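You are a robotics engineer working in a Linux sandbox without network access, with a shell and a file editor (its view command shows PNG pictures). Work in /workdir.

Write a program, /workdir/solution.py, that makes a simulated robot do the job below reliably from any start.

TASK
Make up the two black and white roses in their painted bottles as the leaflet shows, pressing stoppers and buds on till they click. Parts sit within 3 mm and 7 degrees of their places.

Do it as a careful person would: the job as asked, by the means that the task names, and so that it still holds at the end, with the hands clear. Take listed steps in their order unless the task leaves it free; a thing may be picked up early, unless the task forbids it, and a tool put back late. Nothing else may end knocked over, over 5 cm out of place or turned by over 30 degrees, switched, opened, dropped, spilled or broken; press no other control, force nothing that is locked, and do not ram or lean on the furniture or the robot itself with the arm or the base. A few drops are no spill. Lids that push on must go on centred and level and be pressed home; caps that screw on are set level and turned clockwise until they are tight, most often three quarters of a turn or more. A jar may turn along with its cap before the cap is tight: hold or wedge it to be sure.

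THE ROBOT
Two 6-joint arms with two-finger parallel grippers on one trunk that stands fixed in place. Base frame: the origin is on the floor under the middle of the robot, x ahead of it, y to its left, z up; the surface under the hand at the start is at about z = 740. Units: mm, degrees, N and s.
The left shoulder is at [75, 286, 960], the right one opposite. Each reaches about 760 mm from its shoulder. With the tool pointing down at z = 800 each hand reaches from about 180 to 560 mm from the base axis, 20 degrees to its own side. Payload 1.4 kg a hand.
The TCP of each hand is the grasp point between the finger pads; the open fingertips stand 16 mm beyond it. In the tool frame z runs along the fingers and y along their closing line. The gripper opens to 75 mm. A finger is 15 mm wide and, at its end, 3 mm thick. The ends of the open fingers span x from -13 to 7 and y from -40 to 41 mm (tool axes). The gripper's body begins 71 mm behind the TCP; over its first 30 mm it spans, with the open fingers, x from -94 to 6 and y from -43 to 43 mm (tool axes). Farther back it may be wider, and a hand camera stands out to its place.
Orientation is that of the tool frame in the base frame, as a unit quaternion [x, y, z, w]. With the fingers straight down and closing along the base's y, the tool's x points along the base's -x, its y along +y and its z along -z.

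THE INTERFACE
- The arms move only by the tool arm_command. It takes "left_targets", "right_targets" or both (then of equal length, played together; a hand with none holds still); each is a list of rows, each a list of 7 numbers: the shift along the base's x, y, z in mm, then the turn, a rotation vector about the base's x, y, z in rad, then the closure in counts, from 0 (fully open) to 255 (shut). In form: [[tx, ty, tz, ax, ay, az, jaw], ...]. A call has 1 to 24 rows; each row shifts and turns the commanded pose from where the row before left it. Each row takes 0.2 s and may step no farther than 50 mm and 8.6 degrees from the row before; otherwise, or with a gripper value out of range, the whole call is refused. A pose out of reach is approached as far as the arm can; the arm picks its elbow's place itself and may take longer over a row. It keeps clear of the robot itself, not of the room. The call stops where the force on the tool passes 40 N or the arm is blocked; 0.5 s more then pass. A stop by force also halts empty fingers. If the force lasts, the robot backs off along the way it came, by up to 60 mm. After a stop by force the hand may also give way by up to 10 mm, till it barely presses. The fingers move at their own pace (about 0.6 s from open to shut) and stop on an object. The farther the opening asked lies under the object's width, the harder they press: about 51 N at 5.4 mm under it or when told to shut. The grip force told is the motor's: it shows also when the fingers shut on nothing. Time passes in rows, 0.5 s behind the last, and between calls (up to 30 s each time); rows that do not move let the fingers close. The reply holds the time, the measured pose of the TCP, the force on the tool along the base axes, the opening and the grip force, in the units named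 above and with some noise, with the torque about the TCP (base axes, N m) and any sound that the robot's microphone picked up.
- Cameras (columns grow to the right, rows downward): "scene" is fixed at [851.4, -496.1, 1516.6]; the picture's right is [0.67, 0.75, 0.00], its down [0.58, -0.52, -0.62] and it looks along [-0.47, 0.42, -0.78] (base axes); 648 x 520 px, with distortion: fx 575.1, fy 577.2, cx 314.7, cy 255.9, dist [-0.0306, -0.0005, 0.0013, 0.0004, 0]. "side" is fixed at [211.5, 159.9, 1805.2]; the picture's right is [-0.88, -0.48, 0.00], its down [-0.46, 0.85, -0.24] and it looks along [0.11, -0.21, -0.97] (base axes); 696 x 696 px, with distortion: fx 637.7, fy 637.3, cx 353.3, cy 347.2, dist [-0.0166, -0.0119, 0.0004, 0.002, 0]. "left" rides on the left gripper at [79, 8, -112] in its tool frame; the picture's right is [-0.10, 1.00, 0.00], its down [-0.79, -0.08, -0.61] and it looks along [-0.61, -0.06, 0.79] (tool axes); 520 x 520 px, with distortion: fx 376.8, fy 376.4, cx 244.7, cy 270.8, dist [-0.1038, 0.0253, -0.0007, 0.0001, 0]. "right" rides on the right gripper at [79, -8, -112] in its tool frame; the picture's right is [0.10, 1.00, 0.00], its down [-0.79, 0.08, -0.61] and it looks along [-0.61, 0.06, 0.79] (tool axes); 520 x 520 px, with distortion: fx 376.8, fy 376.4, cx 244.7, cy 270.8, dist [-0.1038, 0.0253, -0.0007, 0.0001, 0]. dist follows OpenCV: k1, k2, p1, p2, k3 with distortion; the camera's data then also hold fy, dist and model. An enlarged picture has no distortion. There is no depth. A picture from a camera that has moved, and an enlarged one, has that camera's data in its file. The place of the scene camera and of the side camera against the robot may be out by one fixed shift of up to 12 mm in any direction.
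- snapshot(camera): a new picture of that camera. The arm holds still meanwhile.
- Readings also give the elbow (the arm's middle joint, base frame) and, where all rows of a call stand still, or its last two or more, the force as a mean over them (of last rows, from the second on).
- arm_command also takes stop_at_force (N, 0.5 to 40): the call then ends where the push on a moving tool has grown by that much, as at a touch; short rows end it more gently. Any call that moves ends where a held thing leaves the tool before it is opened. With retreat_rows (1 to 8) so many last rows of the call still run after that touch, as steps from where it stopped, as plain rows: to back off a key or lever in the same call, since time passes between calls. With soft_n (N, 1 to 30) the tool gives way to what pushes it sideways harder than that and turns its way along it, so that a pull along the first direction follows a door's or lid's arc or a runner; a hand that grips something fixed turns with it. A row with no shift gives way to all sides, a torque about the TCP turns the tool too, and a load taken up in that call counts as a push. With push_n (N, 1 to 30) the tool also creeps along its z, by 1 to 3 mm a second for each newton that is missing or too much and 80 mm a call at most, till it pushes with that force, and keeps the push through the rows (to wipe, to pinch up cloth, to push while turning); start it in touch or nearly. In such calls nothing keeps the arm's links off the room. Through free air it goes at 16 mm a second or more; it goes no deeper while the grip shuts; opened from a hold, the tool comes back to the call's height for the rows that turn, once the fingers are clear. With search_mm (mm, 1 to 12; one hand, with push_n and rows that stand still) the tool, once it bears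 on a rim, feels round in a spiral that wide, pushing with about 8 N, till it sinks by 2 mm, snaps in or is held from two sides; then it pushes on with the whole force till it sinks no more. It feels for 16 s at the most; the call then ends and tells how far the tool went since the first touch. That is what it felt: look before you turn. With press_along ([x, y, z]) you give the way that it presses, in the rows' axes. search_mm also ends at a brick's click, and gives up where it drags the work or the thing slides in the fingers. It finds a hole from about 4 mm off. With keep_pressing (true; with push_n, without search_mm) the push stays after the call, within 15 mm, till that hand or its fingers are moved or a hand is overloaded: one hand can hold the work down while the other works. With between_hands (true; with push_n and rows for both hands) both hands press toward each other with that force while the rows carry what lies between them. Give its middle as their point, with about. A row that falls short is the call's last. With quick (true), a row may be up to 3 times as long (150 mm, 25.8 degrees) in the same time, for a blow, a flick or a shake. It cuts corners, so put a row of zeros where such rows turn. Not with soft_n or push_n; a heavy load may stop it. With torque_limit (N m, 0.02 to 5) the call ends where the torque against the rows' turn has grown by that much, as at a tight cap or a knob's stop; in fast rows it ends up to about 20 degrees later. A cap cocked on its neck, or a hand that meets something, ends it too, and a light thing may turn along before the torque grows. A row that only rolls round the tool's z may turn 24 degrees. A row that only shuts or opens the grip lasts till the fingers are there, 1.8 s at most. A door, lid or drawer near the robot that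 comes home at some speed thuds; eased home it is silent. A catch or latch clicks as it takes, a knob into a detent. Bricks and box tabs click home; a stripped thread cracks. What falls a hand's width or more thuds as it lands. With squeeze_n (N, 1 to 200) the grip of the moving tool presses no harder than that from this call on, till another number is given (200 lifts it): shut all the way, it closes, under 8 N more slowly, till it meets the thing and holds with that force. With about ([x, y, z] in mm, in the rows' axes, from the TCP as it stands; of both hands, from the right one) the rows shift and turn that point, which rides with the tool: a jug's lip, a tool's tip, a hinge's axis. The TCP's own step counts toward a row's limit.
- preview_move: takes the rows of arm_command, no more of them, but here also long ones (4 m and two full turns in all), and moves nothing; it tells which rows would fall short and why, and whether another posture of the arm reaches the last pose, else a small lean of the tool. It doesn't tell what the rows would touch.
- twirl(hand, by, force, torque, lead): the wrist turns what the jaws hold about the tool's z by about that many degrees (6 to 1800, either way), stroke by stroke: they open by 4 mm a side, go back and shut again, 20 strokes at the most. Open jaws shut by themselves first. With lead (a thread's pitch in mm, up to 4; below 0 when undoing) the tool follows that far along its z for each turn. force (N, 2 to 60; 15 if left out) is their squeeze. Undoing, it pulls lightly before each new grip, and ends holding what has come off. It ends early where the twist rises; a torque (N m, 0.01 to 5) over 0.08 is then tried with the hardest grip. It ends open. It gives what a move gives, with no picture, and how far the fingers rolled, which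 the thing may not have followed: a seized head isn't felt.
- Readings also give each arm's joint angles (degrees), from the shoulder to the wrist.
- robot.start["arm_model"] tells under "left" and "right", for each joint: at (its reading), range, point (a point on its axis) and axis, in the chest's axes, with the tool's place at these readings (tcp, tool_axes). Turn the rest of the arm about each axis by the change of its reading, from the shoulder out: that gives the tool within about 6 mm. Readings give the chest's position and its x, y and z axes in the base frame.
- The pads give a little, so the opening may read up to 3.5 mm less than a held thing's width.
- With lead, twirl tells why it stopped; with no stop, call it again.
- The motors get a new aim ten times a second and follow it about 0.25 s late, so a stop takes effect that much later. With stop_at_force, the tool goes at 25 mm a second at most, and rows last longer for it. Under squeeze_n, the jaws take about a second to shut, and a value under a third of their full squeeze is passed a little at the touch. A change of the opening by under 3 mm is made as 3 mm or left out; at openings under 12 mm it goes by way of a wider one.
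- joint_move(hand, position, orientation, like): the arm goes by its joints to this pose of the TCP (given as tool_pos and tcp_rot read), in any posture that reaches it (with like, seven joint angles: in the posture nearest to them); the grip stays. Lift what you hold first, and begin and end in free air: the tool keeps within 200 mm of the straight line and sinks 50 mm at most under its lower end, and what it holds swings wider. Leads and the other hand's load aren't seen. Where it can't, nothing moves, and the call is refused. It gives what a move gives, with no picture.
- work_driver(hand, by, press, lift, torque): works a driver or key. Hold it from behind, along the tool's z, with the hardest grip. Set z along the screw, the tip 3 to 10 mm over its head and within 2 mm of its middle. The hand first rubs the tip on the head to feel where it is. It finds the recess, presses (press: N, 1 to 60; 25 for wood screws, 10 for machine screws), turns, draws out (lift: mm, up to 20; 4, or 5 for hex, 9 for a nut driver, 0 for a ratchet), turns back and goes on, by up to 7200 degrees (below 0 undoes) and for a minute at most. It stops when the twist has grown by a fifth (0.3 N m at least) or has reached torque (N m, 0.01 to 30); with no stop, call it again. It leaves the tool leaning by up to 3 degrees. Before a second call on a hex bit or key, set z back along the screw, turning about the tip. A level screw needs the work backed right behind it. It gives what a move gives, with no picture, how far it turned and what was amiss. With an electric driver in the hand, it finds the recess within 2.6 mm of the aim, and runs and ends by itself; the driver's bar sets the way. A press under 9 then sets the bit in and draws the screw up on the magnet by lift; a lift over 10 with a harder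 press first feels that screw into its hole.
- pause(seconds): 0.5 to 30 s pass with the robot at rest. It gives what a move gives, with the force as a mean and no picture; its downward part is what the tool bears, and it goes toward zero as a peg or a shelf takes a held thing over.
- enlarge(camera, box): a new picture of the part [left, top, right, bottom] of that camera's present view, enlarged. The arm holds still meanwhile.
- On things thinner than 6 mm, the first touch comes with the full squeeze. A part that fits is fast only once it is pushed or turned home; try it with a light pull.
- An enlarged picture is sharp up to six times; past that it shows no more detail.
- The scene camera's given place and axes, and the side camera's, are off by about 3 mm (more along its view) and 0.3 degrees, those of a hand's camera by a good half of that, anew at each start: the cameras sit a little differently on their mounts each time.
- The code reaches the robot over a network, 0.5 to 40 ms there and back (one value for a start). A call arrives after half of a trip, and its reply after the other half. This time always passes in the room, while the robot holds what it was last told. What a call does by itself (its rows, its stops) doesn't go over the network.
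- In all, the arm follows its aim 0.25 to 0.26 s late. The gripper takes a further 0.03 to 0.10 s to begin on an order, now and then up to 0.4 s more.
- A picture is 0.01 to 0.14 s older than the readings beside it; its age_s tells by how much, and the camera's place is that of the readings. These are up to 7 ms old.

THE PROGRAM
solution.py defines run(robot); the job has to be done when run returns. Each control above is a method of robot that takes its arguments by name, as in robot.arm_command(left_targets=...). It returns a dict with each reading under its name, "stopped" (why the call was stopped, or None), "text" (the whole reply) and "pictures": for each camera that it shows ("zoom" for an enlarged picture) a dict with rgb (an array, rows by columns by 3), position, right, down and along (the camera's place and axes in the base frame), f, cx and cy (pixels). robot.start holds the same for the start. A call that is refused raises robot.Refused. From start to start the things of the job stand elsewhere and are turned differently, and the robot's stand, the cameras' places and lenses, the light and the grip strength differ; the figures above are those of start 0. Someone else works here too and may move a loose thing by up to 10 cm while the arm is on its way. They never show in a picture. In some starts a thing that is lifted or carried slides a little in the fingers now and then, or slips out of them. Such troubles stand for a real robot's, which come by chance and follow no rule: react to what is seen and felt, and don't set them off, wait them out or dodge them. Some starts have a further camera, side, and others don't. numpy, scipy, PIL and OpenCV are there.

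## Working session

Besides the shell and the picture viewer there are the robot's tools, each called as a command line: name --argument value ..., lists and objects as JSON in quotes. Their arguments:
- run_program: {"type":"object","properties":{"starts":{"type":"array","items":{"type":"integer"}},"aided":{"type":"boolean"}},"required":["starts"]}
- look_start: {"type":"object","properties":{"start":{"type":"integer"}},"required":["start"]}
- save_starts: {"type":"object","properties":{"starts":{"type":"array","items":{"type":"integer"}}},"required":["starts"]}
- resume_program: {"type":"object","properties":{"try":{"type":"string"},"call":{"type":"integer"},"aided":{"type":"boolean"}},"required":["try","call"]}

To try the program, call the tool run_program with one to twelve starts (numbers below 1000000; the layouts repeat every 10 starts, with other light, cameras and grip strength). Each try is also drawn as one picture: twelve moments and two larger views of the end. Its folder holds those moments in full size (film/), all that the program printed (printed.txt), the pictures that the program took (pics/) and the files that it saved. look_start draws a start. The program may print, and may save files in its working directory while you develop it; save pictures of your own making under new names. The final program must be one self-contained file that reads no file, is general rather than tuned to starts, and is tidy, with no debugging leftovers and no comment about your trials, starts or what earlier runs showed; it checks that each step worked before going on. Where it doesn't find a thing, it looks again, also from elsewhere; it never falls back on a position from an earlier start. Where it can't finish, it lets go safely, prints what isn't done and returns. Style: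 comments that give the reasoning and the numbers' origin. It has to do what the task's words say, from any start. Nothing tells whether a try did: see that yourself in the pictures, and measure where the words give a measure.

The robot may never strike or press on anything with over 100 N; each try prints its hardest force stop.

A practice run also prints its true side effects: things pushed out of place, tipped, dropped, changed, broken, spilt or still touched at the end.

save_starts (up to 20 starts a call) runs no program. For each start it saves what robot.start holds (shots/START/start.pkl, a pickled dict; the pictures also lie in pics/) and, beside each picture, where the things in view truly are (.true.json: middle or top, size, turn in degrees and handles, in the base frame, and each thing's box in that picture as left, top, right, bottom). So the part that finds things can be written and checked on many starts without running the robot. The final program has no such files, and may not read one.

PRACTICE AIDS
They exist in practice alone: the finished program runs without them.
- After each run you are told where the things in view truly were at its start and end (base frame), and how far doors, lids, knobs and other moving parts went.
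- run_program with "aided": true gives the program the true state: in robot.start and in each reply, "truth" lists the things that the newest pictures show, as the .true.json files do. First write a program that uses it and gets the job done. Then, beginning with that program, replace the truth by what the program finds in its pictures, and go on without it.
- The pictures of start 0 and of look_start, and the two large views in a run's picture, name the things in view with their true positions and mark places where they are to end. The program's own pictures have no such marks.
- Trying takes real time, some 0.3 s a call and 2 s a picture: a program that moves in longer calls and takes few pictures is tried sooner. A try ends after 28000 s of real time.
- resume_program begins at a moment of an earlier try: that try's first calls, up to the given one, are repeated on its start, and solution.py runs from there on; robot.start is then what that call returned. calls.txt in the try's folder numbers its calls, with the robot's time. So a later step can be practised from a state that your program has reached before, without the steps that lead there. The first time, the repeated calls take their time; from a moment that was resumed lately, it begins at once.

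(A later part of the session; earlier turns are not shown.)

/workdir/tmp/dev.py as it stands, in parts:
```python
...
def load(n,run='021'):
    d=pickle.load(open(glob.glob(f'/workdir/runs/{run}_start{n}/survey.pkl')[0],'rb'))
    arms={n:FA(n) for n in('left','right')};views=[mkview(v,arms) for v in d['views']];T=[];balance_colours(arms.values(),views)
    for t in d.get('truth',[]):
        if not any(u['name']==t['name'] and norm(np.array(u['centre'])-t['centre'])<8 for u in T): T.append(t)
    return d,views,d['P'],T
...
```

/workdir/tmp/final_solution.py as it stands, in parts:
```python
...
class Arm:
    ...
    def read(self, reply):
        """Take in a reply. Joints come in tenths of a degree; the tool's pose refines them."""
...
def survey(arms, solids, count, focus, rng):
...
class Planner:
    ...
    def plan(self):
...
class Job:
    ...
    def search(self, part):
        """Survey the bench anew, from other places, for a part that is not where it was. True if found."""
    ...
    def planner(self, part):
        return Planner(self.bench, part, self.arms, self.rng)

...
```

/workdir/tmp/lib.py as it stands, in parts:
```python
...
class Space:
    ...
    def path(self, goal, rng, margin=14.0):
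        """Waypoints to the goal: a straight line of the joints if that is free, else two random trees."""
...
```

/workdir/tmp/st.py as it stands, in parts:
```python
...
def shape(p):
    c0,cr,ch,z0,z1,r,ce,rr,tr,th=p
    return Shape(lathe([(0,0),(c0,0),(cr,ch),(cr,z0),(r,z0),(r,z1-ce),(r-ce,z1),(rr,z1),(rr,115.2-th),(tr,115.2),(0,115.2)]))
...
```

View /workdir/runs/033_start177/film.png

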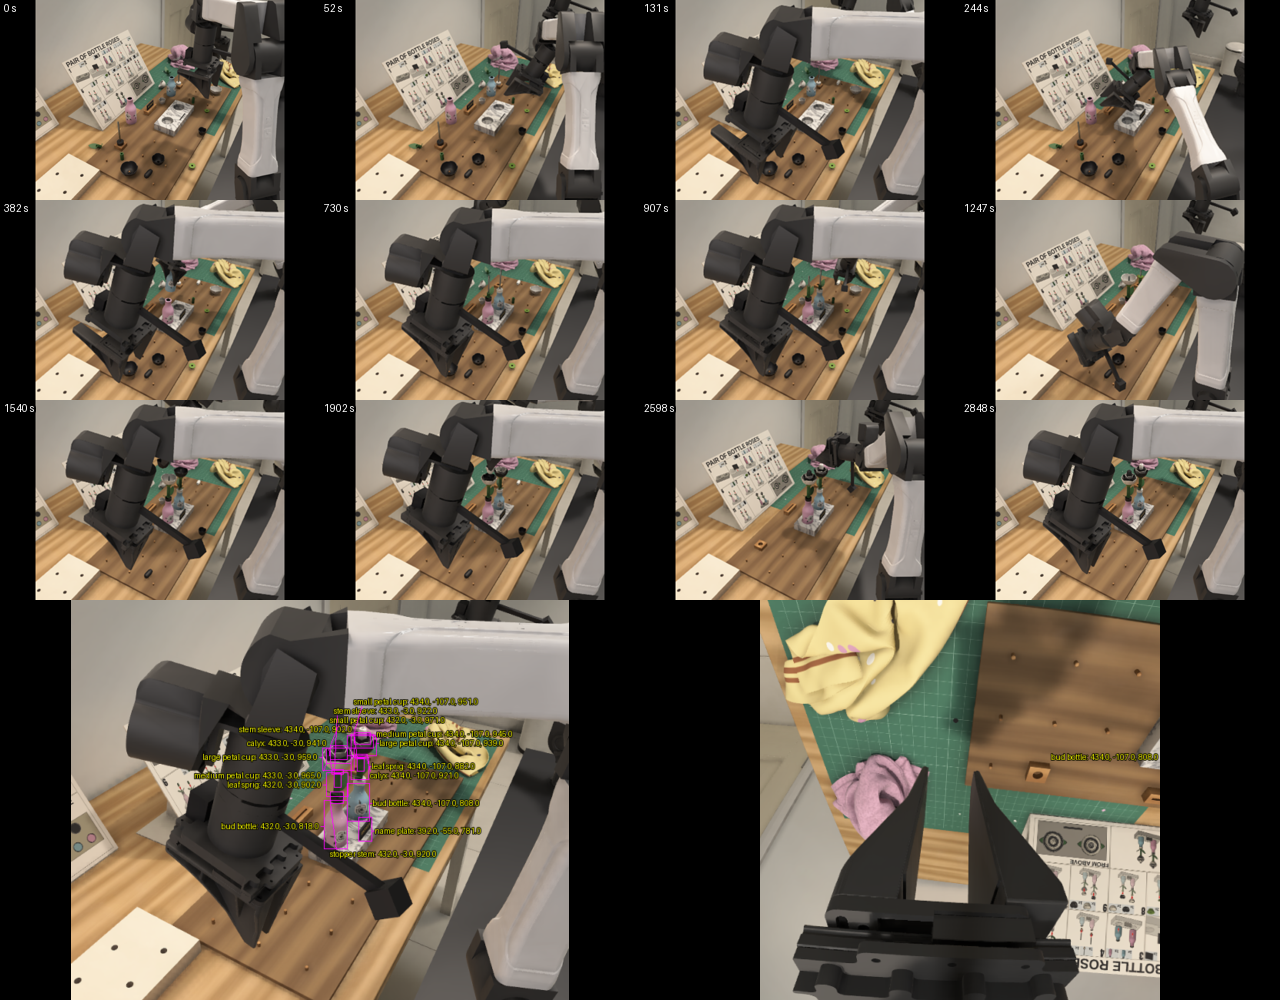

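```bash
cd /workdir && cat tmp/final.py; python3 tmp/final.py; wc tmp/final_solution.py; grep -n -i -E "note\(|#dev|truth|open\(|pickle|start [0-9]|\brun [0-9]|trial|debug|earlier|TODO|traceback|import " tmp/final_solution.py; sed -n 1,60p tmp/final_solution.py; python3 -m pyflakes tmp/final_solution.py 2>&1 | head
```

```text
import re,glob
s=''.join(open(f).read() for f in sorted(glob.glob('/workdir/src/[a-p]_*.py')))
out=[];depth=0
for l in s.split('\n'):
    if depth or l.lstrip().startswith('note('):
        depth+=l.count('(')-l.count(')');continue
    if l.endswith('#dev'): continue
    out.append(l)
s='\n'.join(out).replace(' * (not bench.parts[0].done)','').replace('ok = arm.settle','arm.settle')
s=re.sub(r'\n{4,}','\n\n\n',s).rstrip()+'\n'
open('/workdir/tmp/final_solution.py','w').write(s)
compile(s,'f','exec')
for i,l in enumerate(s.split('\n'),1):
    if len(l)>125: print(i,len(l),l.strip()[:60])
print(len(s.split('\n')),'lines')
2608 lines
  2607  18249 141850 tmp/final_solution.py
13:import itertools
14:from functools import cached_property
16:import cv2
17:import numpy as np
18:from scipy import ndimage
19:from scipy.linalg import block_diag
20:from scipy.spatial import ConvexHull
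21:from scipy.spatial.transform import Rotation
919:            trials = arm.errors.values + np.vstack([np.zeros(size), 0.01 * np.eye(size)])
920:            models = [Errors(arm.side, arm.given_mount, values) for values in trials]
"""Make up the pair of bottle roses as the leaflet shows.

The leaflet's order: name plate into the marble base, pink bottle on the left and blue on the
right, a stopper stem pressed into each, then onto each stem a leaf sprig, a sleeve, a calyx and
three petal cups in alternating colours, and last the bud, pressed on.

The holes have less than a millimetre of play, while the arms are read several millimetres and
degrees wrong. So the arms are first calibrated on pictures of the bench, every part is found by
fitting its shape to edges, and it is lined up over its hole by both hands' cameras before it is
lowered. A stopper or a bud counts as home when it is heard to click; each part is looked at in
its place before the next is begun. Job, at the end of this file, holds the steps.
"""
import itertools
from functools import cached_property

import cv2
import numpy as np
from scipy import ndimage
from scipy.linalg import block_diag
from scipy.spatial import ConvexHull
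from scipy.spatial.transform import Rotation

X, Y, Z = np.eye(3)


class Trouble(Exception):
    """A step did not work out; the message says what was seen or felt."""


class Click(Exception):
    """The part in the hand has been heard to snap home; whatever move is under way ends."""


# --------------------------------------------------------------------------------------
# Geometry.  Poses are 4 x 4 matrices in mm; angles are in degrees; arrays may be stacked.
# --------------------------------------------------------------------------------------

def norm(v):
    return np.linalg.norm(v, axis=-1)


def unit(v):
    v = np.asarray(v, float)
    return v / np.maximum(norm(v), 1e-12)[..., None]


def turn(rotvec):
    """Rotation matrices for rotation vectors given in degrees."""
    v = np.radians(np.asarray(rotvec, float))
    return Rotation.from_rotvec(v.reshape(-1, 3)).as_matrix().reshape(v.shape + (3,))


def about(axis, angle):
    return turn(np.asarray(angle, float)[..., None] * axis)


def turn_of(R):
    """Rotation vectors in degrees for rotation matrices."""
    return np.degrees(Rotation.from_matrix(R.reshape(-1, 3, 3)).as_rotvec()).reshape(R.shape[:-1])
python3.13: No module named pyflakes
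```

```bash
cd /workdir && python3 - <<'E'
import ast,builtins,dis,types,re
src=open('tmp/final_solution.py').read()
g={'__name__':'x'};code=compile(src,'f','exec');exec(code,g)
def walk(c):
    yield c
    for k in c.co_consts:
        if isinstance(k,types.CodeType): yield from walk(k)
for c in walk(code):
    for i in dis.get_instructions(c):
        if i.opname=='LOAD_GLOBAL' and i.argval not in g and not hasattr(builtins,i.argval): print('undefined',i.argval,c.co_name)
tree=ast.parse(src)
for f in ast.walk(tree):
    if isinstance(f,ast.FunctionDef):
        st={n.id for n in ast.walk(f) if isinstance(n,ast.Name) and isinstance(n.ctx,ast.Store)}|{a.arg for a in f.args.args}
        ld={n.id for n in ast.walk(f) if isinstance(n,ast.Name) and isinstance(n.ctx,ast.Load)}
        for n in st-ld-{'_','self'}: print('unused',n,'in',f.name)
loads={n.attr for n in ast.walk(tree) if isinstance(n,ast.Attribute) and isinstance(n.ctx,ast.Load)}
stores={n.attr for n in ast.walk(tree) if isinstance(n,ast.Attribute) and isinstance(n.ctx,ast.Store)}
print('attrs never read',stores-loads)
names={n.id for n in ast.walk(tree) if isinstance(n,ast.Name) and isinstance(n.ctx,ast.Load)}|loads
print('defs never used',[n.name for n in ast.walk(tree) if isinstance(n,(ast.FunctionDef,ast.ClassDef)) and n.name not in names and not n.name.startswith('__')])
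print('globals never used',[k for k in g if k not in names and not k.startswith('__')])
print([l.strip() for l in src.split('\n') if re.search(r'(arm|self|other)\.(force|grip)\b',l)])
E
sed -n '/def push_down/,/def look/p' tmp/final_solution.py; sed -n '/def work(self)/,$p' tmp/final_solution.py
```

```text
unused depth in nearby_edges
attrs never read set()
defs never used ['run']
globals never used ['run']
["self.grip = None            # its pose in the tool's frame while it is held"]
    def push_down(self, point, most):
        """Bear straight down on a point, harder and harder up to so many N, and ease off again.

        A lower command alone would also shove sideways, the wrist being so much softer than the
        arm. So each joint is commanded ahead by what it gives under its share of the force, and
        the wrist steers against any drift that remains.
        """
        start, rest, effect = self.q, self.centred(), self.effect(point)[:3]
        torque, steer = np.degrees(-effect[2]) / 1000, np.zeros(6)
        flexed = effect @ (torque * self.FLEX)          # how the tool seems to move with each newton
        for force in np.arange(4, most + 1, 2.0):
            whole = self.play([rest + steer + force * torque * (self.GIVE + self.FLEX)], 1)
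            moved = effect @ (self.q - start)
            drift = (moved - np.clip(moved[2] / flexed[2], 0, force - 4) * flexed)[:2]
            if not whole or norm(drift) > 8:
                break
            steer[3:5] -= 0.7 * np.linalg.solve(effect[:2, 3:5], drift - unit(drift) * min(norm(drift), 1.0))
        self.play(np.linspace(self.told, rest, 6)[1:], 1)

    def solids(self):
        tool = self.tool
        return [solid.at(tool) for solid in finger_solids(self.gap) + HAND_SOLIDS]

    def vantages(self, targets, distances, rng):
        """Random postures that put each target into the upper part of the camera's picture, clear
        of the fingers. Returns them (NaN if out of reach) and the camera's poses."""
        count, mount = len(targets), self.errors.mount
        along = unit(rng.normal(size=(count, 3)))
        along[:, 2] = -np.abs(along[:, 2])
        in_camera = np.c_[rng.uniform(-0.3, 0.3, count), rng.uniform(-0.48, -0.22, count), np.ones(count)]
        R = turn(along * rng.uniform(-180, 180, (count, 1))) @ swing(in_camera @ mount[:3, :3].T, along)
        eyes = targets - along * rng.uniform(*distances, (count, 1))
        T = pose(R, eyes - R @ mount[:3, 3])
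        return self.errors.joints(T), T @ mount

    def look(self, point=None, width=None):
    def work(self):
        """Do all that can be done, in the leaflet's order."""
        bench = self.bench
        if not self.persist(self.first_look, lambda: bench.board is not None, 3):
            return
        for part in bench.parts[1:]:
            self.persist(lambda: self.advance(part),
                         lambda: self.hands_free() and (part.T is None or not self.planner(part).will_be_shut_in()), 4)
        for part in bench.parts:
            if not self.persist(lambda: self.advance(part), lambda: part.done):
                return
        # Nothing but friction keeps a sprig from turning, and whatever falls on its leaves does that.
        for sprig in [part for part in bench.parts if part.kind is SPRIG]:
            sprig.done = self.persist(lambda: self.turn_back(sprig), lambda: sprig.in_line, 7)

    def withdraw(self):
        """Put down whatever is still held, and take both hands well away."""
        for arm in self.arms:
            self.back_off(arm)
        for arm in self.arms:
            if arm.held:
                self.check_grip(arm)
                self.set_aside(arm, self.planner(arm.held).onward(arm, self.plan.hold, False))
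        for arm in self.arms:
            self.park(arm)


def run(robot):
    job = Job(robot)
    try:
        job.work()
    finally:
        if job.bench.board is not None:
            job.persist(job.withdraw, lambda: job.hands_free() and all(arm.parked for arm in job.arms), 4)
        undone = [str(part) for part in job.bench.parts if not part.done]
        print("Not in place: " + ", ".join(undone) if undone else "Both roses are made up.")
```

```bash
cd /workdir && grep -n "depth" src/g_fit.py | sed -n 1,6p; grep -n "trials" src/f_calib.py; sed -n '/^def nearby_edges/,/tangents = /p' src/g_fit.py
```

```text
79:        pixels, depth = view.project(points)
80:        keep = np.flatnonzero(view.inside(pixels, 4) & (depth > 20))
92:    pixels, depth = view.project(points)
142:    # The unknowns: a nudge for each body, a slip for each view, and a depth for each pair of them.
144:    depths = slips + 2 * len(views)
159:            spread[depths + n, depths + n] = 1 + (0.12 * norm(sight) / girth) ** 2
114:            trials = arm.errors.values + np.vstack([np.zeros(size), 0.01 * np.eye(size)])
115:            models = [Errors(arm.side, arm.given_mount, values) for values in trials]
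def nearby_edges(view, points, ways, reach, colour):
    """For each point: the way across its edge as the view sees it, the distances (mm) that way to
    the few best edges in the picture, their strengths (0 to 1), and the size of a pixel. An edge
    without the colour on the body's side is probably not the body's, and counts less."""
    pixels, depth = view.project(points)
    across = unit(np.cross(ways, points - view.eye))
    normals = view.project(points + 0.1 * across)[0] - pixels
    tangents = unit(view.project(points + 0.1 * ways)[0] - pixels)
```

```bash
cd /workdir && sed -i '92s/pixels, depth = view.project(points)/pixels = view.project(points)[0]/' src/g_fit.py && sed -i 's/trials/varied/' src/f_calib.py && python3 tmp/final.py && cp tmp/final_solution.py solution.py && rm -rf tmp/src_034 && cp -r src tmp/src_034 && cp solution.py tmp/final_034.py && md5sum solution.py && python3 - <<'E'
# offline smoke test of the final file: finding on a saved survey, and a plan for a few parts
import pickle,glob,numpy as np
g={'__name__':'x'};exec(open('/workdir/solution.py').read(),g)
d=pickle.load(open('/workdir/runs/032_start183/survey.pkl','rb'))
class R: start=d['start'];Refused=RuntimeError
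job=g['Job'](R);arms={a.name:a for a in job.arms};views=[]
for v in d['views']:
    w=g['View'](dict(rgb=v['rgb'],f=v['K'][0,0],fy=v['K'][1,1],cx=v['K'][0,2],cy=v['K'][1,2]),v['T'],arms[v['arm']]);w.q=v['q'];w.screens=[g['Solid'](c) for c in v['screens']];views.append(w)
g['balance_colours'](job.arms,views);b=job.bench
g['find_base'](b.base,views);b.board,b.leaflet=b.base.T,g['find_leaflet'](d['P']);g['find_parts'](b,views,b.parts)
print([str(p) for p in b.parts if p.T is None]);print(job.planner(b.parts[0]).plan().cost)
E
```

```text
2608 lines
e53fac56c8b59104e488219f51bdd741  solution.py
[]
15.708408407024416
```

run_program --starts '[200,201,202,203,204,205,206,207,208,209,213,218]' --aided false

```text
start 200: the program ran to its end; ended at 2194 s after 1258 calls; force stops 0; side effects: none; picture: runs/034_start200/film.png
truly, at the start (base frame, mm): bud bottle middle [638.0, 108.0, 792.0], turned 115.0 degrees; leaf sprig middle [563.0, 183.0, 763.0], turned -6.0 degrees; stem sleeve middle [609.0, -130.0, 754.0], turned -140.0 degrees; calyx middle [414.0, 149.0, 754.0], turned 61.0 degrees; large petal cup middle [412.0, -339.0, 762.0], turned 69.0 degrees; medium petal cup middle [303.0, 102.0, 762.0], turned 9.0 degrees; small petal cup middle [625.0, -328.0, 752.0], turned -91.0 degrees; bud bottle middle [633.0, -259.0, 787.0], turned 148.0 degrees; leaf sprig middle [292.0, -281.0, 763.0], turned -4.0 degrees; stem sleeve middle [269.0, 237.0, 754.0], turned 75.0 degrees; calyx middle [293.0, -129.0, 754.0], turned 60.0 degrees; large petal cup middle [379.0, 333.0, 762.0], turned 114.0 degrees; medium petal cup middle [486.0, -175.0, 762.0], turned -146.0 degrees; small petal cup middle [272.0, 49.0, 752.0], turned -76.0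 degrees; name plate middle [545.0, -5.0, 772.0], turned -90.0 degrees; stopper stem middle [525.0, 235.0, 809.0], turned -90.0 degrees
truly, at the end (base frame, mm): bud bottle middle [433.0, 47.0, 818.0], turned 73.0 degrees; leaf sprig middle [433.0, 46.0, 902.0], turned -90.0 degrees; stem sleeve middle [433.0, -57.0, 902.0], turned -102.0 degrees; calyx middle [433.0, 46.0, 941.0], turned 46.0 degrees; large petal cup middle [433.0, 46.0, 959.0], turned -145.0 degrees; medium petal cup middle [434.0, 46.0, 965.0], turned 46.0 degrees; small petal cup middle [433.0, 46.0, 971.0], turned -54.0 degrees; bud bottle middle [433.0, -57.0, 808.0], turned 130.0 degrees; leaf sprig middle [432.0, -57.0, 882.0], turned -90.0 degrees; stem sleeve middle [434.0, 46.0, 922.0], turned 126.0 degrees; calyx middle [432.0, -57.0, 921.0], turned 3.0 degrees; large petal cup middle [432.0, -57.0, 939.0], turned 36.0 degrees; medium petal cup middle [432.0, -57.0, 945.0], turned -175.0 degrees; small petal cup middle [432.0, -57.0, 951.0], turned 58.0 degrees; name plate middle [392.0, -5.0, 781.0], turned -90.0 degrees; stopper stem middle [433.0, 47.0, 920.0], turned -17.0 degrees
Trying again: the green leaf sprig is not where it should be
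Both roses are made up.

start 201: the program ran to its end; ended at 2215 s after 1246 calls; force stops 0; side effects: none; picture: runs/034_start201/film.png
truly, at the start (base frame, mm): bud bottle middle [545.0, 95.0, 806.0], turned -104.0 degrees; leaf sprig middle [663.0, 256.0, 754.0], turned -12.0 degrees; stem sleeve middle [354.0, -97.0, 763.0], turned -175.0 degrees; calyx middle [491.0, 155.0, 754.0], turned 70.0 degrees; large petal cup middle [458.0, -286.0, 762.0], turned -72.0 degrees; medium petal cup middle [272.0, 288.0, 755.0], turned 156.0 degrees; small petal cup middle [571.0, -407.0, 752.0], turned -86.0 degrees; bud bottle middle [541.0, -67.0, 796.0], turned 180.0 degrees; leaf sprig middle [643.0, -368.0, 754.0], turned -28.0 degrees; stem sleeve middle [309.0, 114.0, 763.0], turned -137.0 degrees; calyx middle [520.0, -401.0, 745.0], turned -115.0 degrees; large petal cup middle [395.0, 330.0, 762.0], turned 93.0 degrees; medium petal cup middle [459.0, -175.0, 762.0], turned 100.0 degrees; small petal cup middle [409.0, 143.0, 761.0], turned 65.0 degrees; name plate middle [545.0, -5.0, 772.0], turned -90.0 degrees; stopper stem middle [525.0, 235.0, 809.0], turned -90.0 degrees
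truly, at the end (base frame, mm): bud bottle middle [433.0, 47.0, 818.0], turned -142.0 degrees; leaf sprig middle [434.0, 46.0, 902.0], turned 89.0 degrees; stem sleeve middle [433.0, -57.0, 902.0], turned -145.0 degrees; calyx middle [434.0, 46.0, 941.0], turned 109.0 degrees; large petal cup middle [434.0, 46.0, 959.0], turned 23.0 degrees; medium petal cup middle [434.0, 46.0, 965.0], turned 86.0 degrees; small petal cup middle [434.0, 47.0, 971.0], turned 7.0 degrees; bud bottle middle [433.0, -57.0, 808.0], turned -107.0 degrees; leaf sprig middle [433.0, -58.0, 882.0], turned 90.0 degrees; stem sleeve middle [434.0, 46.0, 922.0], turned -81.0 degrees; calyx middle [432.0, -57.0, 921.0], turned 2.0 degrees; large petal cup middle [432.0, -57.0, 939.0], turned 2.0 degrees; medium petal cup middle [432.0, -57.0, 945.0], turned 109.0 degrees; small petal cup middle [433.0, -58.0, 951.0], turned 94.0 degrees; name plate middle [392.0, -5.0, 781.0], turned -90.0 degrees; stopper stem middle [433.0, 47.0, 920.0], turned -4.0 degrees
Trying again: the green leaf sprig is not where it should be
Both roses are made up.

start 202: the program ran to its end; ended at 2634 s after 1443 calls; force stops 0; side effects: none; picture: runs/034_start202/film.png
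truly, at the start (base frame, mm): bud bottle middle [664.0, 203.0, 763.0], turned -93.0 degrees; leaf sprig middle [521.0, 70.0, 763.0], turned 146.0 degrees; stem sleeve middle [479.0, -289.0, 763.0], turned 70.0 degrees; calyx middle [347.0, 195.0, 754.0], turned -78.0 degrees; large petal cup middle [514.0, -167.0, 762.0], turned 78.0 degrees; medium petal cup middle [488.0, 152.0, 762.0], turned 84.0 degrees; small petal cup middle [321.0, -157.0, 761.0], turned 120.0 degrees; bud bottle middle [639.0, -85.0, 778.0], turned 108.0 degrees; leaf sprig middle [334.0, -358.0, 763.0], turned -8.0 degrees; stem sleeve middle [315.0, 248.0, 763.0], turned -96.0 degrees; calyx middle [368.0, -285.0, 754.0], turned -17.0 degrees; large petal cup middle [289.0, 326.0, 762.0], turned -92.0 degrees; medium petal cup middle [638.0, -381.0, 753.0], turned 30.0 degrees; small petal cup middle [273.0, 91.0, 753.0], turned -99.0 degrees; name plate middle [545.0, -5.0, 772.0], turned -90.0 degrees; stopper stem middle [525.0, 235.0, 809.0], turned -90.0 degrees
truly, at the end (base frame, mm): bud bottle middle [434.0, 47.0, 818.0], turned -180.0 degrees; leaf sprig middle [434.0, 47.0, 902.0], turned 90.0 degrees; stem sleeve middle [433.0, -58.0, 902.0], turned 113.0 degrees; calyx middle [434.0, 47.0, 941.0], turned -11.0 degrees; large petal cup middle [434.0, 47.0, 959.0], turned 27.0 degrees; medium petal cup middle [434.0, 47.0, 965.0], turned -178.0 degrees; small petal cup middle [434.0, 47.0, 971.0], turned 130.0 degrees; bud bottle middle [433.0, -58.0, 808.0], turned 166.0 degrees; leaf sprig middle [432.0, -58.0, 882.0], turned 93.0 degrees; stem sleeve middle [434.0, 47.0, 922.0], turned -63.0 degrees; calyx middle [432.0, -57.0, 921.0], turned 91.0 degrees; large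 petal cup middle [433.0, -57.0, 939.0], turned 156.0 degrees; medium petal cup middle [433.0, -57.0, 945.0], turned 28.0 degrees; small petal cup middle [433.0, -57.0, 951.0], turned -175.0 degrees; name plate middle [392.0, -5.0, 781.0], turned -90.0 degrees; stopper stem middle [434.0, 47.0, 920.0], turned -171.0 degrees
Trying again: the pink bottle is not where it should be
Trying again: the pink bottle slipped out of the fingers
Trying again: the white large cup is not where it should be
Both roses are made up.

start 203: the program ran to its end; ended at 2371 s after 1300 calls; force stops 0; side effects: none; picture: runs/034_start203/film.png
truly, at the start (base frame, mm): bud bottle middle [729.0, 295.0, 797.0], turned 47.0 degrees; leaf sprig middle [656.0, 160.0, 750.0], turned -101.0 degrees; stem sleeve middle [481.0, -232.0, 763.0], turned -77.0 degrees; calyx middle [437.0, 305.0, 754.0], turned 98.0 degrees; large petal cup middle [364.0, -278.0, 762.0], turned 42.0 degrees; medium petal cup middle [323.0, 348.0, 756.0], turned -73.0 degrees; small petal cup middle [379.0, -156.0, 761.0], turned 148.0 degrees; bud bottle middle [509.0, -181.0, 796.0], turned 30.0 degrees; leaf sprig middle [414.0, -210.0, 763.0], turned 7.0 degrees; stem sleeve middle [538.0, 230.0, 763.0], turned -112.0 degrees; calyx middle [341.0, -83.0, 754.0], turned 100.0 degrees; large petal cup middle [503.0, 345.0, 762.0], turned 10.0 degrees; medium petal cup middle [575.0, -45.0, 762.0], turned 166.0 degrees; small petal cup middle [319.0, 262.0, 752.0], turned -35.0 degrees; name plate middle [595.0, 45.0, 772.0], turned -90.0 degrees; stopper stem middle [575.0, 285.0, 809.0], turned -90.0 degrees
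truly, at the end (base frame, mm): bud bottle middle [484.0, 97.0, 818.0], turned 86.0 degrees; leaf sprig middle [484.0, 97.0, 902.0], turned -90.0 degrees; stem sleeve middle [483.0, -7.0, 902.0], turned -166.0 degrees; calyx middle [484.0, 97.0, 941.0], turned 91.0 degrees; large petal cup middle [483.0, 97.0, 959.0], turned 125.0 degrees; medium petal cup middle [484.0, 97.0, 965.0], turned -126.0 degrees; small petal cup middle [484.0, 97.0, 971.0], turned -127.0 degrees; bud bottle middle [483.0, -6.0, 808.0], turned 18.0 degrees; leaf sprig middle [483.0, -7.0, 882.0], turned 88.0 degrees; stem sleeve middle [484.0, 97.0, 922.0], turned -72.0 degrees; calyx middle [483.0, -7.0, 921.0], turned 8.0 degrees; large petal cup middle [483.0, -6.0, 939.0], turned 2.0 degrees; medium petal cup middle [483.0, -6.0, 945.0], turned 158.0 degrees; small petal cup middle [483.0, -6.0, 951.0], turned 104.0 degrees; name plate middle [442.0, 45.0, 781.0], turned -90.0 degrees; stopper stem middle [484.0, 97.0, 920.0], turned -99.0 degrees
Trying again: the black medium cup is not where it should be
Both roses are made up.

start 204: the program ran to its end; ended at 2158 s after 1184 calls; force stops 0; side effects: none; picture: runs/034_start204/film.png
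truly, at the start (base frame, mm): bud bottle middle [500.0, 270.0, 806.0], turned 3.0 degrees; leaf sprig middle [564.0, 5.0, 763.0], turned -6.0 degrees; stem sleeve middle [550.0, -209.0, 763.0], turned -80.0 degrees; calyx middle [440.0, 134.0, 754.0], turned -172.0 degrees; large petal cup middle [311.0, -154.0, 762.0], turned -21.0 degrees; medium petal cup middle [312.0, 57.0, 762.0], turned -65.0 degrees; small petal cup middle [510.0, -158.0, 761.0], turned -19.0 degrees; bud bottle middle [497.0, -222.0, 796.0], turned -150.0 degrees; leaf sprig middle [540.0, -407.0, 763.0], turned -151.0 degrees; stem sleeve middle [343.0, -46.0, 763.0], turned 129.0 degrees; calyx middle [458.0, -284.0, 754.0], turned 117.0 degrees; large petal cup middle [405.0, 214.0, 762.0], turned 87.0 degrees; medium petal cup middle [389.0, -214.0, 762.0], turned -114.0 degrees; small petal cup middle [298.0, 281.0, 761.0], turned 58.0 degrees; name plate middle [545.0, -55.0, 772.0], turned -90.0 degrees; stopper stem middle [525.0, 185.0, 809.0], turned -90.0 degrees
truly, at the end (base frame, mm): bud bottle middle [433.0, -3.0, 818.0], turned -6.0 degrees; leaf sprig middle [433.0, -3.0, 902.0], turned -89.0 degrees; stem sleeve middle [433.0, -107.0, 902.0], turned -87.0 degrees; calyx middle [433.0, -2.0, 941.0], turned -136.0 degrees; large petal cup middle [433.0, -3.0, 959.0], turned -40.0 degrees; medium petal cup middle [433.0, -3.0, 965.0], turned -85.0 degrees; small petal cup middle [433.0, -3.0, 971.0], turned -13.0 degrees; bud bottle middle [433.0, -107.0, 808.0], turned -170.0 degrees; leaf sprig middle [433.0, -108.0, 882.0], turned -90.0 degrees; stem sleeve middle [433.0, -3.0, 922.0], turned 88.0 degrees; calyx middle [433.0, -107.0, 921.0], turned 74.0 degrees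; large petal cup middle [433.0, -107.0, 939.0], turned 70.0 degrees; medium petal cup middle [433.0, -108.0, 945.0], turned -56.0 degrees; small petal cup middle [433.0, -107.0, 951.0], turned -43.0 degrees; name plate middle [392.0, -55.0, 781.0], turned -90.0 degrees; stopper stem middle [433.0, -3.0, 920.0], turned -79.0 degrees
Trying again: the fingers did not close on the green calyx
Trying again: the green calyx is not where it should be
Both roses are made up.

start 205: the program ran to its end; ended at 1986 s after 1150 calls; force stops 0; side effects: none; picture: runs/034_start205/film.png
truly, at the start (base frame, mm): bud bottle middle [592.0, 108.0, 806.0], turned -98.0 degrees; leaf sprig middle [618.0, 322.0, 763.0], turned -95.0 degrees; stem sleeve middle [627.0, -186.0, 763.0], turned 165.0 degrees; calyx middle [526.0, 286.0, 754.0], turned -56.0 degrees; large petal cup middle [380.0, -61.0, 762.0], turned -146.0 degrees; medium petal cup middle [322.0, 215.0, 755.0], turned -82.0 degrees; small petal cup middle [357.0, -146.0, 761.0], turned -34.0 degrees; bud bottle middle [519.0, -145.0, 796.0], turned 111.0 degrees; leaf sprig middle [612.0, -334.0, 755.0], turned -86.0 degrees; stem sleeve middle [321.0, 272.0, 746.0], turned -90.0 degrees; calyx middle [680.0, -239.0, 745.0], turned 127.0 degrees; large petal cup middle [315.0, 67.0, 754.0], turned 122.0 degrees; medium petal cup middle [520.0, -281.0, 762.0], turned 56.0 degrees; small petal cup middle [445.0, 306.0, 761.0], turned 20.0 degrees; name plate middle [595.0, 45.0, 772.0], turned -90.0 degrees; stopper stem middle [575.0, 285.0, 809.0], turned -90.0 degrees
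truly, at the end (base frame, mm): bud bottle middle [483.0, 96.0, 818.0], turned -17.0 degrees; leaf sprig middle [483.0, 97.0, 902.0], turned -90.0 degrees; stem sleeve middle [483.0, -7.0, 902.0], turned -113.0 degrees; calyx middle [484.0, 96.0, 941.0], turned -107.0 degrees; large petal cup middle [483.0, 96.0, 959.0], turned -104.0 degrees; medium petal cup middle [483.0, 96.0, 965.0], turned 171.0 degrees; small petal cup middle [483.0, 96.0, 971.0], turned -6.0 degrees; bud bottle middle [483.0, -7.0, 808.0], turned -170.0 degrees; leaf sprig middle [483.0, -7.0, 882.0], turned 90.0 degrees; stem sleeve middle [483.0, 96.0, 922.0], turned -109.0 degrees; calyx middle [483.0, -7.0, 921.0], turned 130.0 degrees; large petal cup middle [483.0, -7.0, 939.0], turned 48.0 degrees; medium petal cup middle [483.0, -7.0, 945.0], turned 77.0 degrees; small petal cup middle [483.0, -7.0, 951.0], turned 7.0 degrees; name plate middle [442.0, 45.0, 781.0], turned -90.0 degrees; stopper stem middle [483.0, 96.0, 920.0], turned -180.0 degrees
Both roses are made up.

start 206: the program ran to its end; ended at 2011 s after 1149 calls; force stops 0; side effects: none; picture: runs/034_start206/film.png
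truly, at the start (base frame, mm): bud bottle middle [518.0, 114.0, 806.0], turned 82.0 degrees; leaf sprig middle [573.0, 282.0, 763.0], turned -83.0 degrees; stem sleeve middle [364.0, -334.0, 763.0], turned 148.0 degrees; calyx middle [370.0, 119.0, 754.0], turned 60.0 degrees; large petal cup middle [440.0, -195.0, 762.0], turned 143.0 degrees; medium petal cup middle [460.0, 238.0, 762.0], turned -129.0 degrees; small petal cup middle [501.0, -407.0, 752.0], turned 24.0 degrees; bud bottle middle [566.0, -122.0, 796.0], turned 117.0 degrees; leaf sprig middle [392.0, -133.0, 763.0], turned -2.0 degrees; stem sleeve middle [473.0, 184.0, 763.0], turned -25.0 degrees; calyx middle [404.0, -281.0, 754.0], turned 30.0 degrees; large petal cup middle [295.0, 219.0, 762.0], turned 73.0 degrees; medium petal cup middle [643.0, -270.0, 753.0], turned -178.0 degrees; small petal cup middle [273.0, 85.0, 753.0], turned 143.0 degrees; name plate middle [545.0, -5.0, 772.0], turned -90.0 degrees; stopper stem middle [525.0, 235.0, 809.0], turned -90.0 degrees
truly, at the end (base frame, mm): bud bottle middle [433.0, 48.0, 818.0], turned 112.0 degrees; leaf sprig middle [433.0, 47.0, 902.0], turned -90.0 degrees; stem sleeve middle [432.0, -57.0, 902.0], turned -139.0 degrees; calyx middle [433.0, 47.0, 941.0], turned 113.0 degrees; large petal cup middle [433.0, 48.0, 959.0], turned 143.0 degrees; medium petal cup middle [433.0, 48.0, 965.0], turned -177.0 degrees; small petal cup middle [433.0, 48.0, 971.0], turned 124.0 degrees; bud bottle middle [433.0, -57.0, 808.0], turned 44.0 degrees; leaf sprig middle [432.0, -56.0, 882.0], turned 90.0 degrees; stem sleeve middle [433.0, 47.0, 922.0], turned 2.0 degrees; calyx middle [432.0, -57.0, 921.0], turned -1.0 degrees; large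 petal cup middle [432.0, -57.0, 939.0], turned 81.0 degrees; medium petal cup middle [432.0, -57.0, 945.0], turned -124.0 degrees; small petal cup middle [432.0, -57.0, 951.0], turned 53.0 degrees; name plate middle [392.0, -5.0, 781.0], turned -90.0 degrees; stopper stem middle [433.0, 48.0, 920.0], turned 131.0 degrees
Both roses are made up.

start 207: the program ran to its end; ended at 2132 s after 1223 calls; force stops 0; side effects: none; picture: runs/034_start207/film.png
truly, at the start (base frame, mm): bud bottle middle [574.0, 47.0, 806.0], turned 179.0 degrees; leaf sprig middle [596.0, 228.0, 755.0], turned -177.0 degrees; stem sleeve middle [406.0, -203.0, 763.0], turned -9.0 degrees; calyx middle [265.0, 135.0, 745.0], turned -1.0 degrees; large petal cup middle [344.0, -335.0, 762.0], turned 136.0 degrees; medium petal cup middle [369.0, 183.0, 762.0], turned 17.0 degrees; small petal cup middle [526.0, -128.0, 761.0], turned 125.0 degrees; bud bottle middle [525.0, -215.0, 796.0], turned -90.0 degrees; leaf sprig middle [645.0, -407.0, 754.0], turned -39.0 degrees; stem sleeve middle [485.0, 230.0, 763.0], turned 119.0 degrees; calyx middle [327.0, -168.0, 754.0], turned 36.0 degrees; large petal cup middle [430.0, 265.0, 762.0], turned -90.0 degrees; medium petal cup middle [598.0, -265.0, 756.0], turned -115.0 degrees; small petal cup middle [294.0, -25.0, 761.0], turned -55.0 degrees; name plate middle [545.0, -55.0, 772.0], turned -90.0 degrees; stopper stem middle [525.0, 185.0, 809.0], turned -90.0 degrees
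truly, at the end (base frame, mm): bud bottle middle [433.0, -3.0, 818.0], turned -164.0 degrees; leaf sprig middle [434.0, -4.0, 902.0], turned 89.0 degrees; stem sleeve middle [433.0, -107.0, 902.0], turned 27.0 degrees; calyx middle [433.0, -4.0, 941.0], turned -123.0 degrees; large petal cup middle [433.0, -4.0, 959.0], turned -94.0 degrees; medium petal cup middle [433.0, -4.0, 965.0], turned 20.0 degrees; small petal cup middle [433.0, -4.0, 971.0], turned 88.0 degrees; bud bottle middle [433.0, -107.0, 808.0], turned -140.0 degrees; leaf sprig middle [433.0, -107.0, 882.0], turned 90.0 degrees; stem sleeve middle [433.0, -4.0, 922.0], turned 145.0 degrees; calyx middle [433.0, -107.0, 921.0], turned 103.0 degrees; large petal cup middle [433.0, -107.0, 939.0], turned -137.0 degrees; medium petal cup middle [433.0, -107.0, 945.0], turned -83.0 degrees; small petal cup middle [433.0, -107.0, 951.0], turned -106.0 degrees; name plate middle [392.0, -55.0, 781.0], turned -90.0 degrees; stopper stem middle [433.0, -3.0, 920.0], turned -130.0 degrees
Trying again: the white medium cup is not where it should be
Both roses are made up.

start 208: the program ran to its end; ended at 2549 s after 1396 calls; force stops 0; side effects: none; picture: runs/034_start208/film.png
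truly, at the start (base frame, mm): bud bottle middle [646.0, 162.0, 784.0], turned 122.0 degrees; leaf sprig middle [525.0, 365.0, 763.0], turned 0.0 degrees; stem sleeve middle [616.0, -232.0, 754.0], turned 163.0 degrees; calyx middle [276.0, 129.0, 748.0], turned 107.0 degrees; large petal cup middle [426.0, -245.0, 762.0], turned -127.0 degrees; medium petal cup middle [468.0, 281.0, 762.0], turned 160.0 degrees; small petal cup middle [496.0, -145.0, 761.0], turned -115.0 degrees; bud bottle middle [408.0, -97.0, 796.0], turned -137.0 degrees; leaf sprig middle [299.0, -180.0, 763.0], turned 152.0 degrees; stem sleeve middle [296.0, 276.0, 763.0], turned -51.0 degrees; calyx middle [581.0, -360.0, 745.0], turned -173.0 degrees; large petal cup middle [367.0, 300.0, 762.0], turned -116.0 degrees; medium petal cup middle [597.0, -93.0, 755.0], turned 144.0 degrees; small petal cup middle [343.0, 156.0, 761.0], turned 116.0 degrees; name plate middle [545.0, 45.0, 772.0], turned -90.0 degrees; stopper stem middle [525.0, 285.0, 809.0], turned -90.0 degrees
truly, at the end (base frame, mm): bud bottle middle [433.0, 98.0, 818.0], turned -180.0 degrees; leaf sprig middle [433.0, 98.0, 902.0], turned -91.0 degrees; stem sleeve middle [433.0, -7.0, 902.0], turned 173.0 degrees; calyx middle [433.0, 98.0, 941.0], turned -12.0 degrees; large petal cup middle [433.0, 98.0, 959.0], turned -57.0 degrees; medium petal cup middle [433.0, 98.0, 965.0], turned 114.0 degrees; small petal cup middle [433.0, 98.0, 971.0], turned -153.0 degrees; bud bottle middle [433.0, -7.0, 808.0], turned 32.0 degrees; leaf sprig middle [432.0, -7.0, 882.0], turned 90.0 degrees; stem sleeve middle [433.0, 98.0, 922.0], turned -33.0 degrees; calyx middle [432.0, -7.0, 921.0], turned -99.0 degrees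; large petal cup middle [433.0, -7.0, 939.0], turned 148.0 degrees; medium petal cup middle [433.0, -7.0, 945.0], turned 72.0 degrees; small petal cup middle [433.0, -7.0, 951.0], turned 97.0 degrees; name plate middle [392.0, 45.0, 781.0], turned -90.0 degrees; stopper stem middle [433.0, 98.0, 920.0], turned 24.0 degrees
Trying again: the green calyx is not where it should be
Trying again: the white medium cup is not where it should be
Both roses are made up.

start 209: the program ran to its end; ended at 2062 s after 1155 calls; force stops 0; side effects: none; picture: runs/034_start209/film.png
truly, at the start (base frame, mm): bud bottle middle [587.0, 47.0, 806.0], turned -117.0 degrees; leaf sprig middle [657.0, 254.0, 754.0], turned -143.0 degrees; stem sleeve middle [385.0, -168.0, 763.0], turned 111.0 degrees; calyx middle [489.0, 122.0, 754.0], turned -89.0 degrees; large petal cup middle [352.0, -231.0, 762.0], turned 95.0 degrees; medium petal cup middle [388.0, 58.0, 762.0], turned -103.0 degrees; small petal cup middle [341.0, -374.0, 761.0], turned 145.0 degrees; bud bottle middle [517.0, -319.0, 796.0], turned 110.0 degrees; leaf sprig middle [488.0, -235.0, 763.0], turned 152.0 degrees; stem sleeve middle [380.0, -3.0, 763.0], turned 125.0 degrees; calyx middle [402.0, -309.0, 754.0], turned 127.0 degrees; large petal cup middle [392.0, 242.0, 762.0], turned 65.0 degrees; medium petal cup middle [666.0, -400.0, 753.0], turned 29.0 degrees; small petal cup middle [434.0, 136.0, 761.0], turned 90.0 degrees; name plate middle [595.0, -55.0, 772.0], turned -90.0 degrees; stopper stem middle [575.0, 185.0, 809.0], turned -90.0 degrees
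truly, at the end (base frame, mm): bud bottle middle [484.0, -3.0, 818.0], turned -156.0 degrees; leaf sprig middle [484.0, -3.0, 902.0], turned 90.0 degrees; stem sleeve middle [483.0, -107.0, 902.0], turned 178.0 degrees; calyx middle [483.0, -3.0, 941.0], turned -12.0 degrees; large petal cup middle [484.0, -3.0, 959.0], turned 80.0 degrees; medium petal cup middle [484.0, -3.0, 965.0], turned -68.0 degrees; small petal cup middle [484.0, -3.0, 971.0], turned -83.0 degrees; bud bottle middle [483.0, -107.0, 808.0], turned 66.0 degrees; leaf sprig middle [483.0, -107.0, 882.0], turned -90.0 degrees; stem sleeve middle [484.0, -3.0, 922.0], turned 147.0 degrees; calyx middle [482.0, -107.0, 921.0], turned -164.0 degrees; large petal cup middle [482.0, -107.0, 939.0], turned 69.0 degrees; medium petal cup middle [482.0, -107.0, 945.0], turned 9.0 degrees; small petal cup middle [482.0, -107.0, 951.0], turned 66.0 degrees; name plate middle [442.0, -55.0, 781.0], turned -90.0 degrees; stopper stem middle [484.0, -3.0, 920.0], turned -175.0 degrees
Trying again: the black medium cup is not where it should be
Both roses are made up.

start 213: the program ran to its end; ended at 2617 s after 1469 calls; force stops 0; side effects: none; picture: runs/034_start213/film.png
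truly, at the start (base frame, mm): bud bottle middle [729.0, 295.0, 797.0], turned 47.0 degrees; leaf sprig middle [656.0, 160.0, 750.0], turned -101.0 degrees; stem sleeve middle [481.0, -232.0, 763.0], turned -77.0 degrees; calyx middle [437.0, 305.0, 754.0], turned 98.0 degrees; large petal cup middle [364.0, -278.0, 762.0], turned 42.0 degrees; medium petal cup middle [323.0, 348.0, 756.0], turned -73.0 degrees; small petal cup middle [379.0, -156.0, 761.0], turned 148.0 degrees; bud bottle middle [509.0, -181.0, 796.0], turned 30.0 degrees; leaf sprig middle [414.0, -210.0, 763.0], turned 7.0 degrees; stem sleeve middle [538.0, 230.0, 763.0], turned -112.0 degrees; calyx middle [341.0, -83.0, 754.0], turned 100.0 degrees; large petal cup middle [503.0, 345.0, 762.0], turned 10.0 degrees; medium petal cup middle [575.0, -45.0, 762.0], turned 166.0 degrees; small petal cup middle [319.0, 262.0, 752.0], turned -35.0 degrees; name plate middle [595.0, 45.0, 772.0], turned -90.0 degrees; stopper stem middle [575.0, 285.0, 809.0], turned -90.0 degrees
truly, at the end (base frame, mm): bud bottle middle [483.0, 97.0, 818.0], turned -19.0 degrees; leaf sprig middle [483.0, 97.0, 902.0], turned -92.0 degrees; stem sleeve middle [483.0, -7.0, 902.0], turned -98.0 degrees; large petal cup middle [483.0, 97.0, 959.0], turned 33.0 degrees; medium petal cup middle [483.0, 97.0, 965.0], turned -61.0 degrees; small petal cup middle [483.0, 97.0, 971.0], turned -169.0 degrees; bud bottle middle [484.0, -7.0, 808.0], turned 142.0 degrees; leaf sprig middle [484.0, -7.0, 882.0], turned 90.0 degrees; stem sleeve middle [483.0, 97.0, 922.0], turned -162.0 degrees; calyx middle [484.0, -6.0, 921.0], turned 63.0 degrees; large petal cup middle [483.0, -7.0, 939.0], turned -22.0 degrees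; medium petal cup middle [484.0, -7.0, 945.0], turned 138.0 degrees; small petal cup middle [484.0, -7.0, 951.0], turned 67.0 degrees; name plate middle [442.0, 45.0, 781.0], turned -90.0 degrees; stopper stem middle [483.0, 97.0, 920.0], turned -106.0 degrees; rose bud middle [483.0, 97.0, 983.0], turned 143.0 degrees
Trying again: the fingers did not close on the green leaf sprig
Trying again: the black medium cup is not where it should be
Trying again: the white bud is not where it should be
Both roses are made up.

start 218: the program ran to its end; ended at 2344 s after 1249 calls; force stops 0; side effects: none; picture: runs/034_start218/film.png
truly, at the start (base frame, mm): bud bottle middle [646.0, 162.0, 784.0], turned 122.0 degrees; leaf sprig middle [525.0, 365.0, 763.0], turned 0.0 degrees; stem sleeve middle [616.0, -232.0, 754.0], turned 163.0 degrees; calyx middle [276.0, 129.0, 748.0], turned 107.0 degrees; large petal cup middle [426.0, -245.0, 762.0], turned -127.0 degrees; medium petal cup middle [468.0, 281.0, 762.0], turned 160.0 degrees; small petal cup middle [496.0, -145.0, 761.0], turned -115.0 degrees; bud bottle middle [408.0, -97.0, 796.0], turned -137.0 degrees; leaf sprig middle [299.0, -180.0, 763.0], turned 152.0 degrees; stem sleeve middle [296.0, 276.0, 763.0], turned -51.0 degrees; calyx middle [581.0, -360.0, 745.0], turned -173.0 degrees; large petal cup middle [367.0, 300.0, 762.0], turned -116.0 degrees; medium petal cup middle [597.0, -93.0, 755.0], turned 144.0 degrees; small petal cup middle [343.0, 156.0, 761.0], turned 116.0 degrees; name plate middle [545.0, 45.0, 772.0], turned -90.0 degrees; stopper stem middle [525.0, 285.0, 809.0], turned -90.0 degrees
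truly, at the end (base frame, mm): bud bottle middle [434.0, 97.0, 818.0], turned 173.0 degrees; leaf sprig middle [434.0, 96.0, 902.0], turned -90.0 degrees; stem sleeve middle [433.0, -8.0, 902.0], turned -153.0 degrees; calyx middle [433.0, 96.0, 941.0], turned -123.0 degrees; large petal cup middle [433.0, 96.0, 959.0], turned -14.0 degrees; medium petal cup middle [434.0, 96.0, 965.0], turned 153.0 degrees; small petal cup middle [433.0, 96.0, 971.0], turned -149.0 degrees; bud bottle middle [433.0, -7.0, 808.0], turned -14.0 degrees; leaf sprig middle [433.0, -8.0, 882.0], turned 91.0 degrees; stem sleeve middle [434.0, 96.0, 922.0], turned -26.0 degrees; calyx middle [433.0, -8.0, 921.0], turned -71.0 degrees; large petal cup middle [433.0, -8.0, 939.0], turned 168.0 degrees; medium petal cup middle [433.0, -8.0, 945.0], turned -131.0 degrees; small petal cup middle [433.0, -8.0, 951.0], turned 131.0 degrees; name plate middle [392.0, 45.0, 781.0], turned -90.0 degrees; stopper stem middle [434.0, 97.0, 920.0], turned 112.0 degrees
Trying again: the green calyx is not where it should be
Trying again: the white medium cup is not where it should be
Both roses are made up.
```

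```bash
cd /workdir; md5sum solution.py runs/034_start200/solution.py; ls runs/034_start200 runs/034_start200/film; tail -42 runs/034_start200/calls.txt | tr '\n' ';' | cut -c1-1500; echo; grep -c -i "snap\b\|click" runs/034_start2*/calls.txt; ls runs/034_start200/pics | grep png | sort -n | tail -14 | tr '\n' ' '
```

```text
e53fac56c8b59104e488219f51bdd741  solution.py
e53fac56c8b59104e488219f51bdd741  runs/034_start200/solution.py
runs/034_start200:
calls.txt
film
film.png
pics
printed.txt
solution.py

runs/034_start200/film:
00_0s.png
01_55s.png
02_108s.png
03_220s.png
04_346s.png
05_534s.png
06_740s.png
07_991s.png
08_1223s.png
09_1509s.png
10_1856s.png
11_2194s.png
1217 2114.0 s arm_command;1218 2115.6 s arm_command;1219 2117.1 s arm_command;1220 2118.0 s arm_command;1221 2118.0 s enlarge;1222 2118.0 s enlarge;1223 2119.8 s arm_command;1224 2120.9 s arm_command;1225 2126.3 s arm_command;1226 2127.4 s arm_command;1227 2128.9 s arm_command;1228 2130.4 s arm_command;1229 2131.9 s arm_command;1230 2133.5 s arm_command;1231 2135.0 s arm_command;1232 2136.1 s arm_command;1233 2137.6 s arm_command;1234 2139.2 s arm_command;1235 2140.7 s arm_command;1236 2142.2 s arm_command;1237 2143.1 s arm_command;1238 2144.0 s arm_command;1239 2144.9 s arm_command;1240 2145.9 s arm_command;1241 2147.0 s arm_command;1242 2148.5 s arm_command;1243 2150.8 s arm_command;1244 2156.6 s arm_command;1245 2156.6 s enlarge;1246 2156.7 s enlarge;1247 2161.4 s arm_command;1248 2167.2 s arm_command;1249 2167.2 s enlarge;1250 2173.2 s arm_command;1251 2173.9 s arm_command;1252 2173.9 s enlarge;1253 2178.6 s arm_command;1254 2182.4 s arm_command;1255 2182.4 s enlarge;1256 2188.0 s arm_command;1257 2188.0 s enlarge;1258 2193.9 s arm_command;

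runs/034_start200/calls.txt:0
runs/034_start201/calls.txt:0
runs/034_start202/calls.txt:0
runs/034_start203/calls.txt:0
runs/034_start204/calls.txt:0
runs/034_start205/calls.txt:0
runs/034_start206/calls.txt:0
runs/034_start207/calls.txt:0
runs/034_start208/calls.txt:0
runs/034_start209/calls.txt:0
runs/034_start213/calls.txt:0
runs/034_start218/calls.txt:0
1259_zoom.png 1262_zoom.png 1264_zoom.png 1271_zoom.png 1277_zoom.png 1278_zoom.png 1286_zoom.png 1287_zoom.png 1310_zoom.png 1311_zoom.png 1315_zoom.png 1318_zoom.png 1321_zoom.png 1323_zoom.png 
```

```bash
cd /workdir && cat > tmp/t165.py <<'E'
import glob,json,os,cv2,numpy as np
base={0:(433,-5),1:(433,-5),2:(433,-5),3:(483,45),4:(433,-55),5:(483,45),6:(433,-5),7:(433,-55),8:(433,45),9:(483,-55)}
rows=[]
for s in (200,201,202,203,204,205,206,207,208,209,213,218):
    fs=sorted(glob.glob(f'runs/034_start{s}/pics/*_zoom.json'),key=lambda f:int(os.path.basename(f).split('_')[0]))[-45:]
    x,y=base[s%10];ims=[]
    for P in (np.array([x,y+52,983.]),np.array([x,y-52,963.])):
        got=[]
        for f in fs:
            j=json.load(open(f));im=cv2.imread(f[:-4]+'png');h,w=im.shape[:2]
            R=np.array([j['right'],j['down'],j['along']]);p=R@(P-j['position']);u=j['f']*p[:2]/p[2]+[j['cx'],j['cy']]
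            if p[2]>0 and np.abs(u-[w/2,h/2]).max()*p[2]/j['f']<24 and w*p[2]/j['f']<125: got.append(im)
        ims+=[cv2.resize(i,(260,260),interpolation=cv2.INTER_AREA) for i in got[-2:]]
    e=cv2.imread(sorted(glob.glob(f'runs/034_start{s}/film/*.png'))[-1])
    for k in (-4,-2): ims.append(cv2.resize(cv2.imread(fs[k][:-4]+'png'),(260,260),interpolation=cv2.INTER_AREA))
    r=np.hstack(ims);cv2.putText(r,str(s),(4,22),0,0.8,(0,0,255),2);rows.append(r)
for k in range(3): cv2.imwrite(f'tmp/v{k}.png',np.vstack(rows[4*k:4*k+4]))
E
python3 tmp/t165.py
```

```text
(no output)
```

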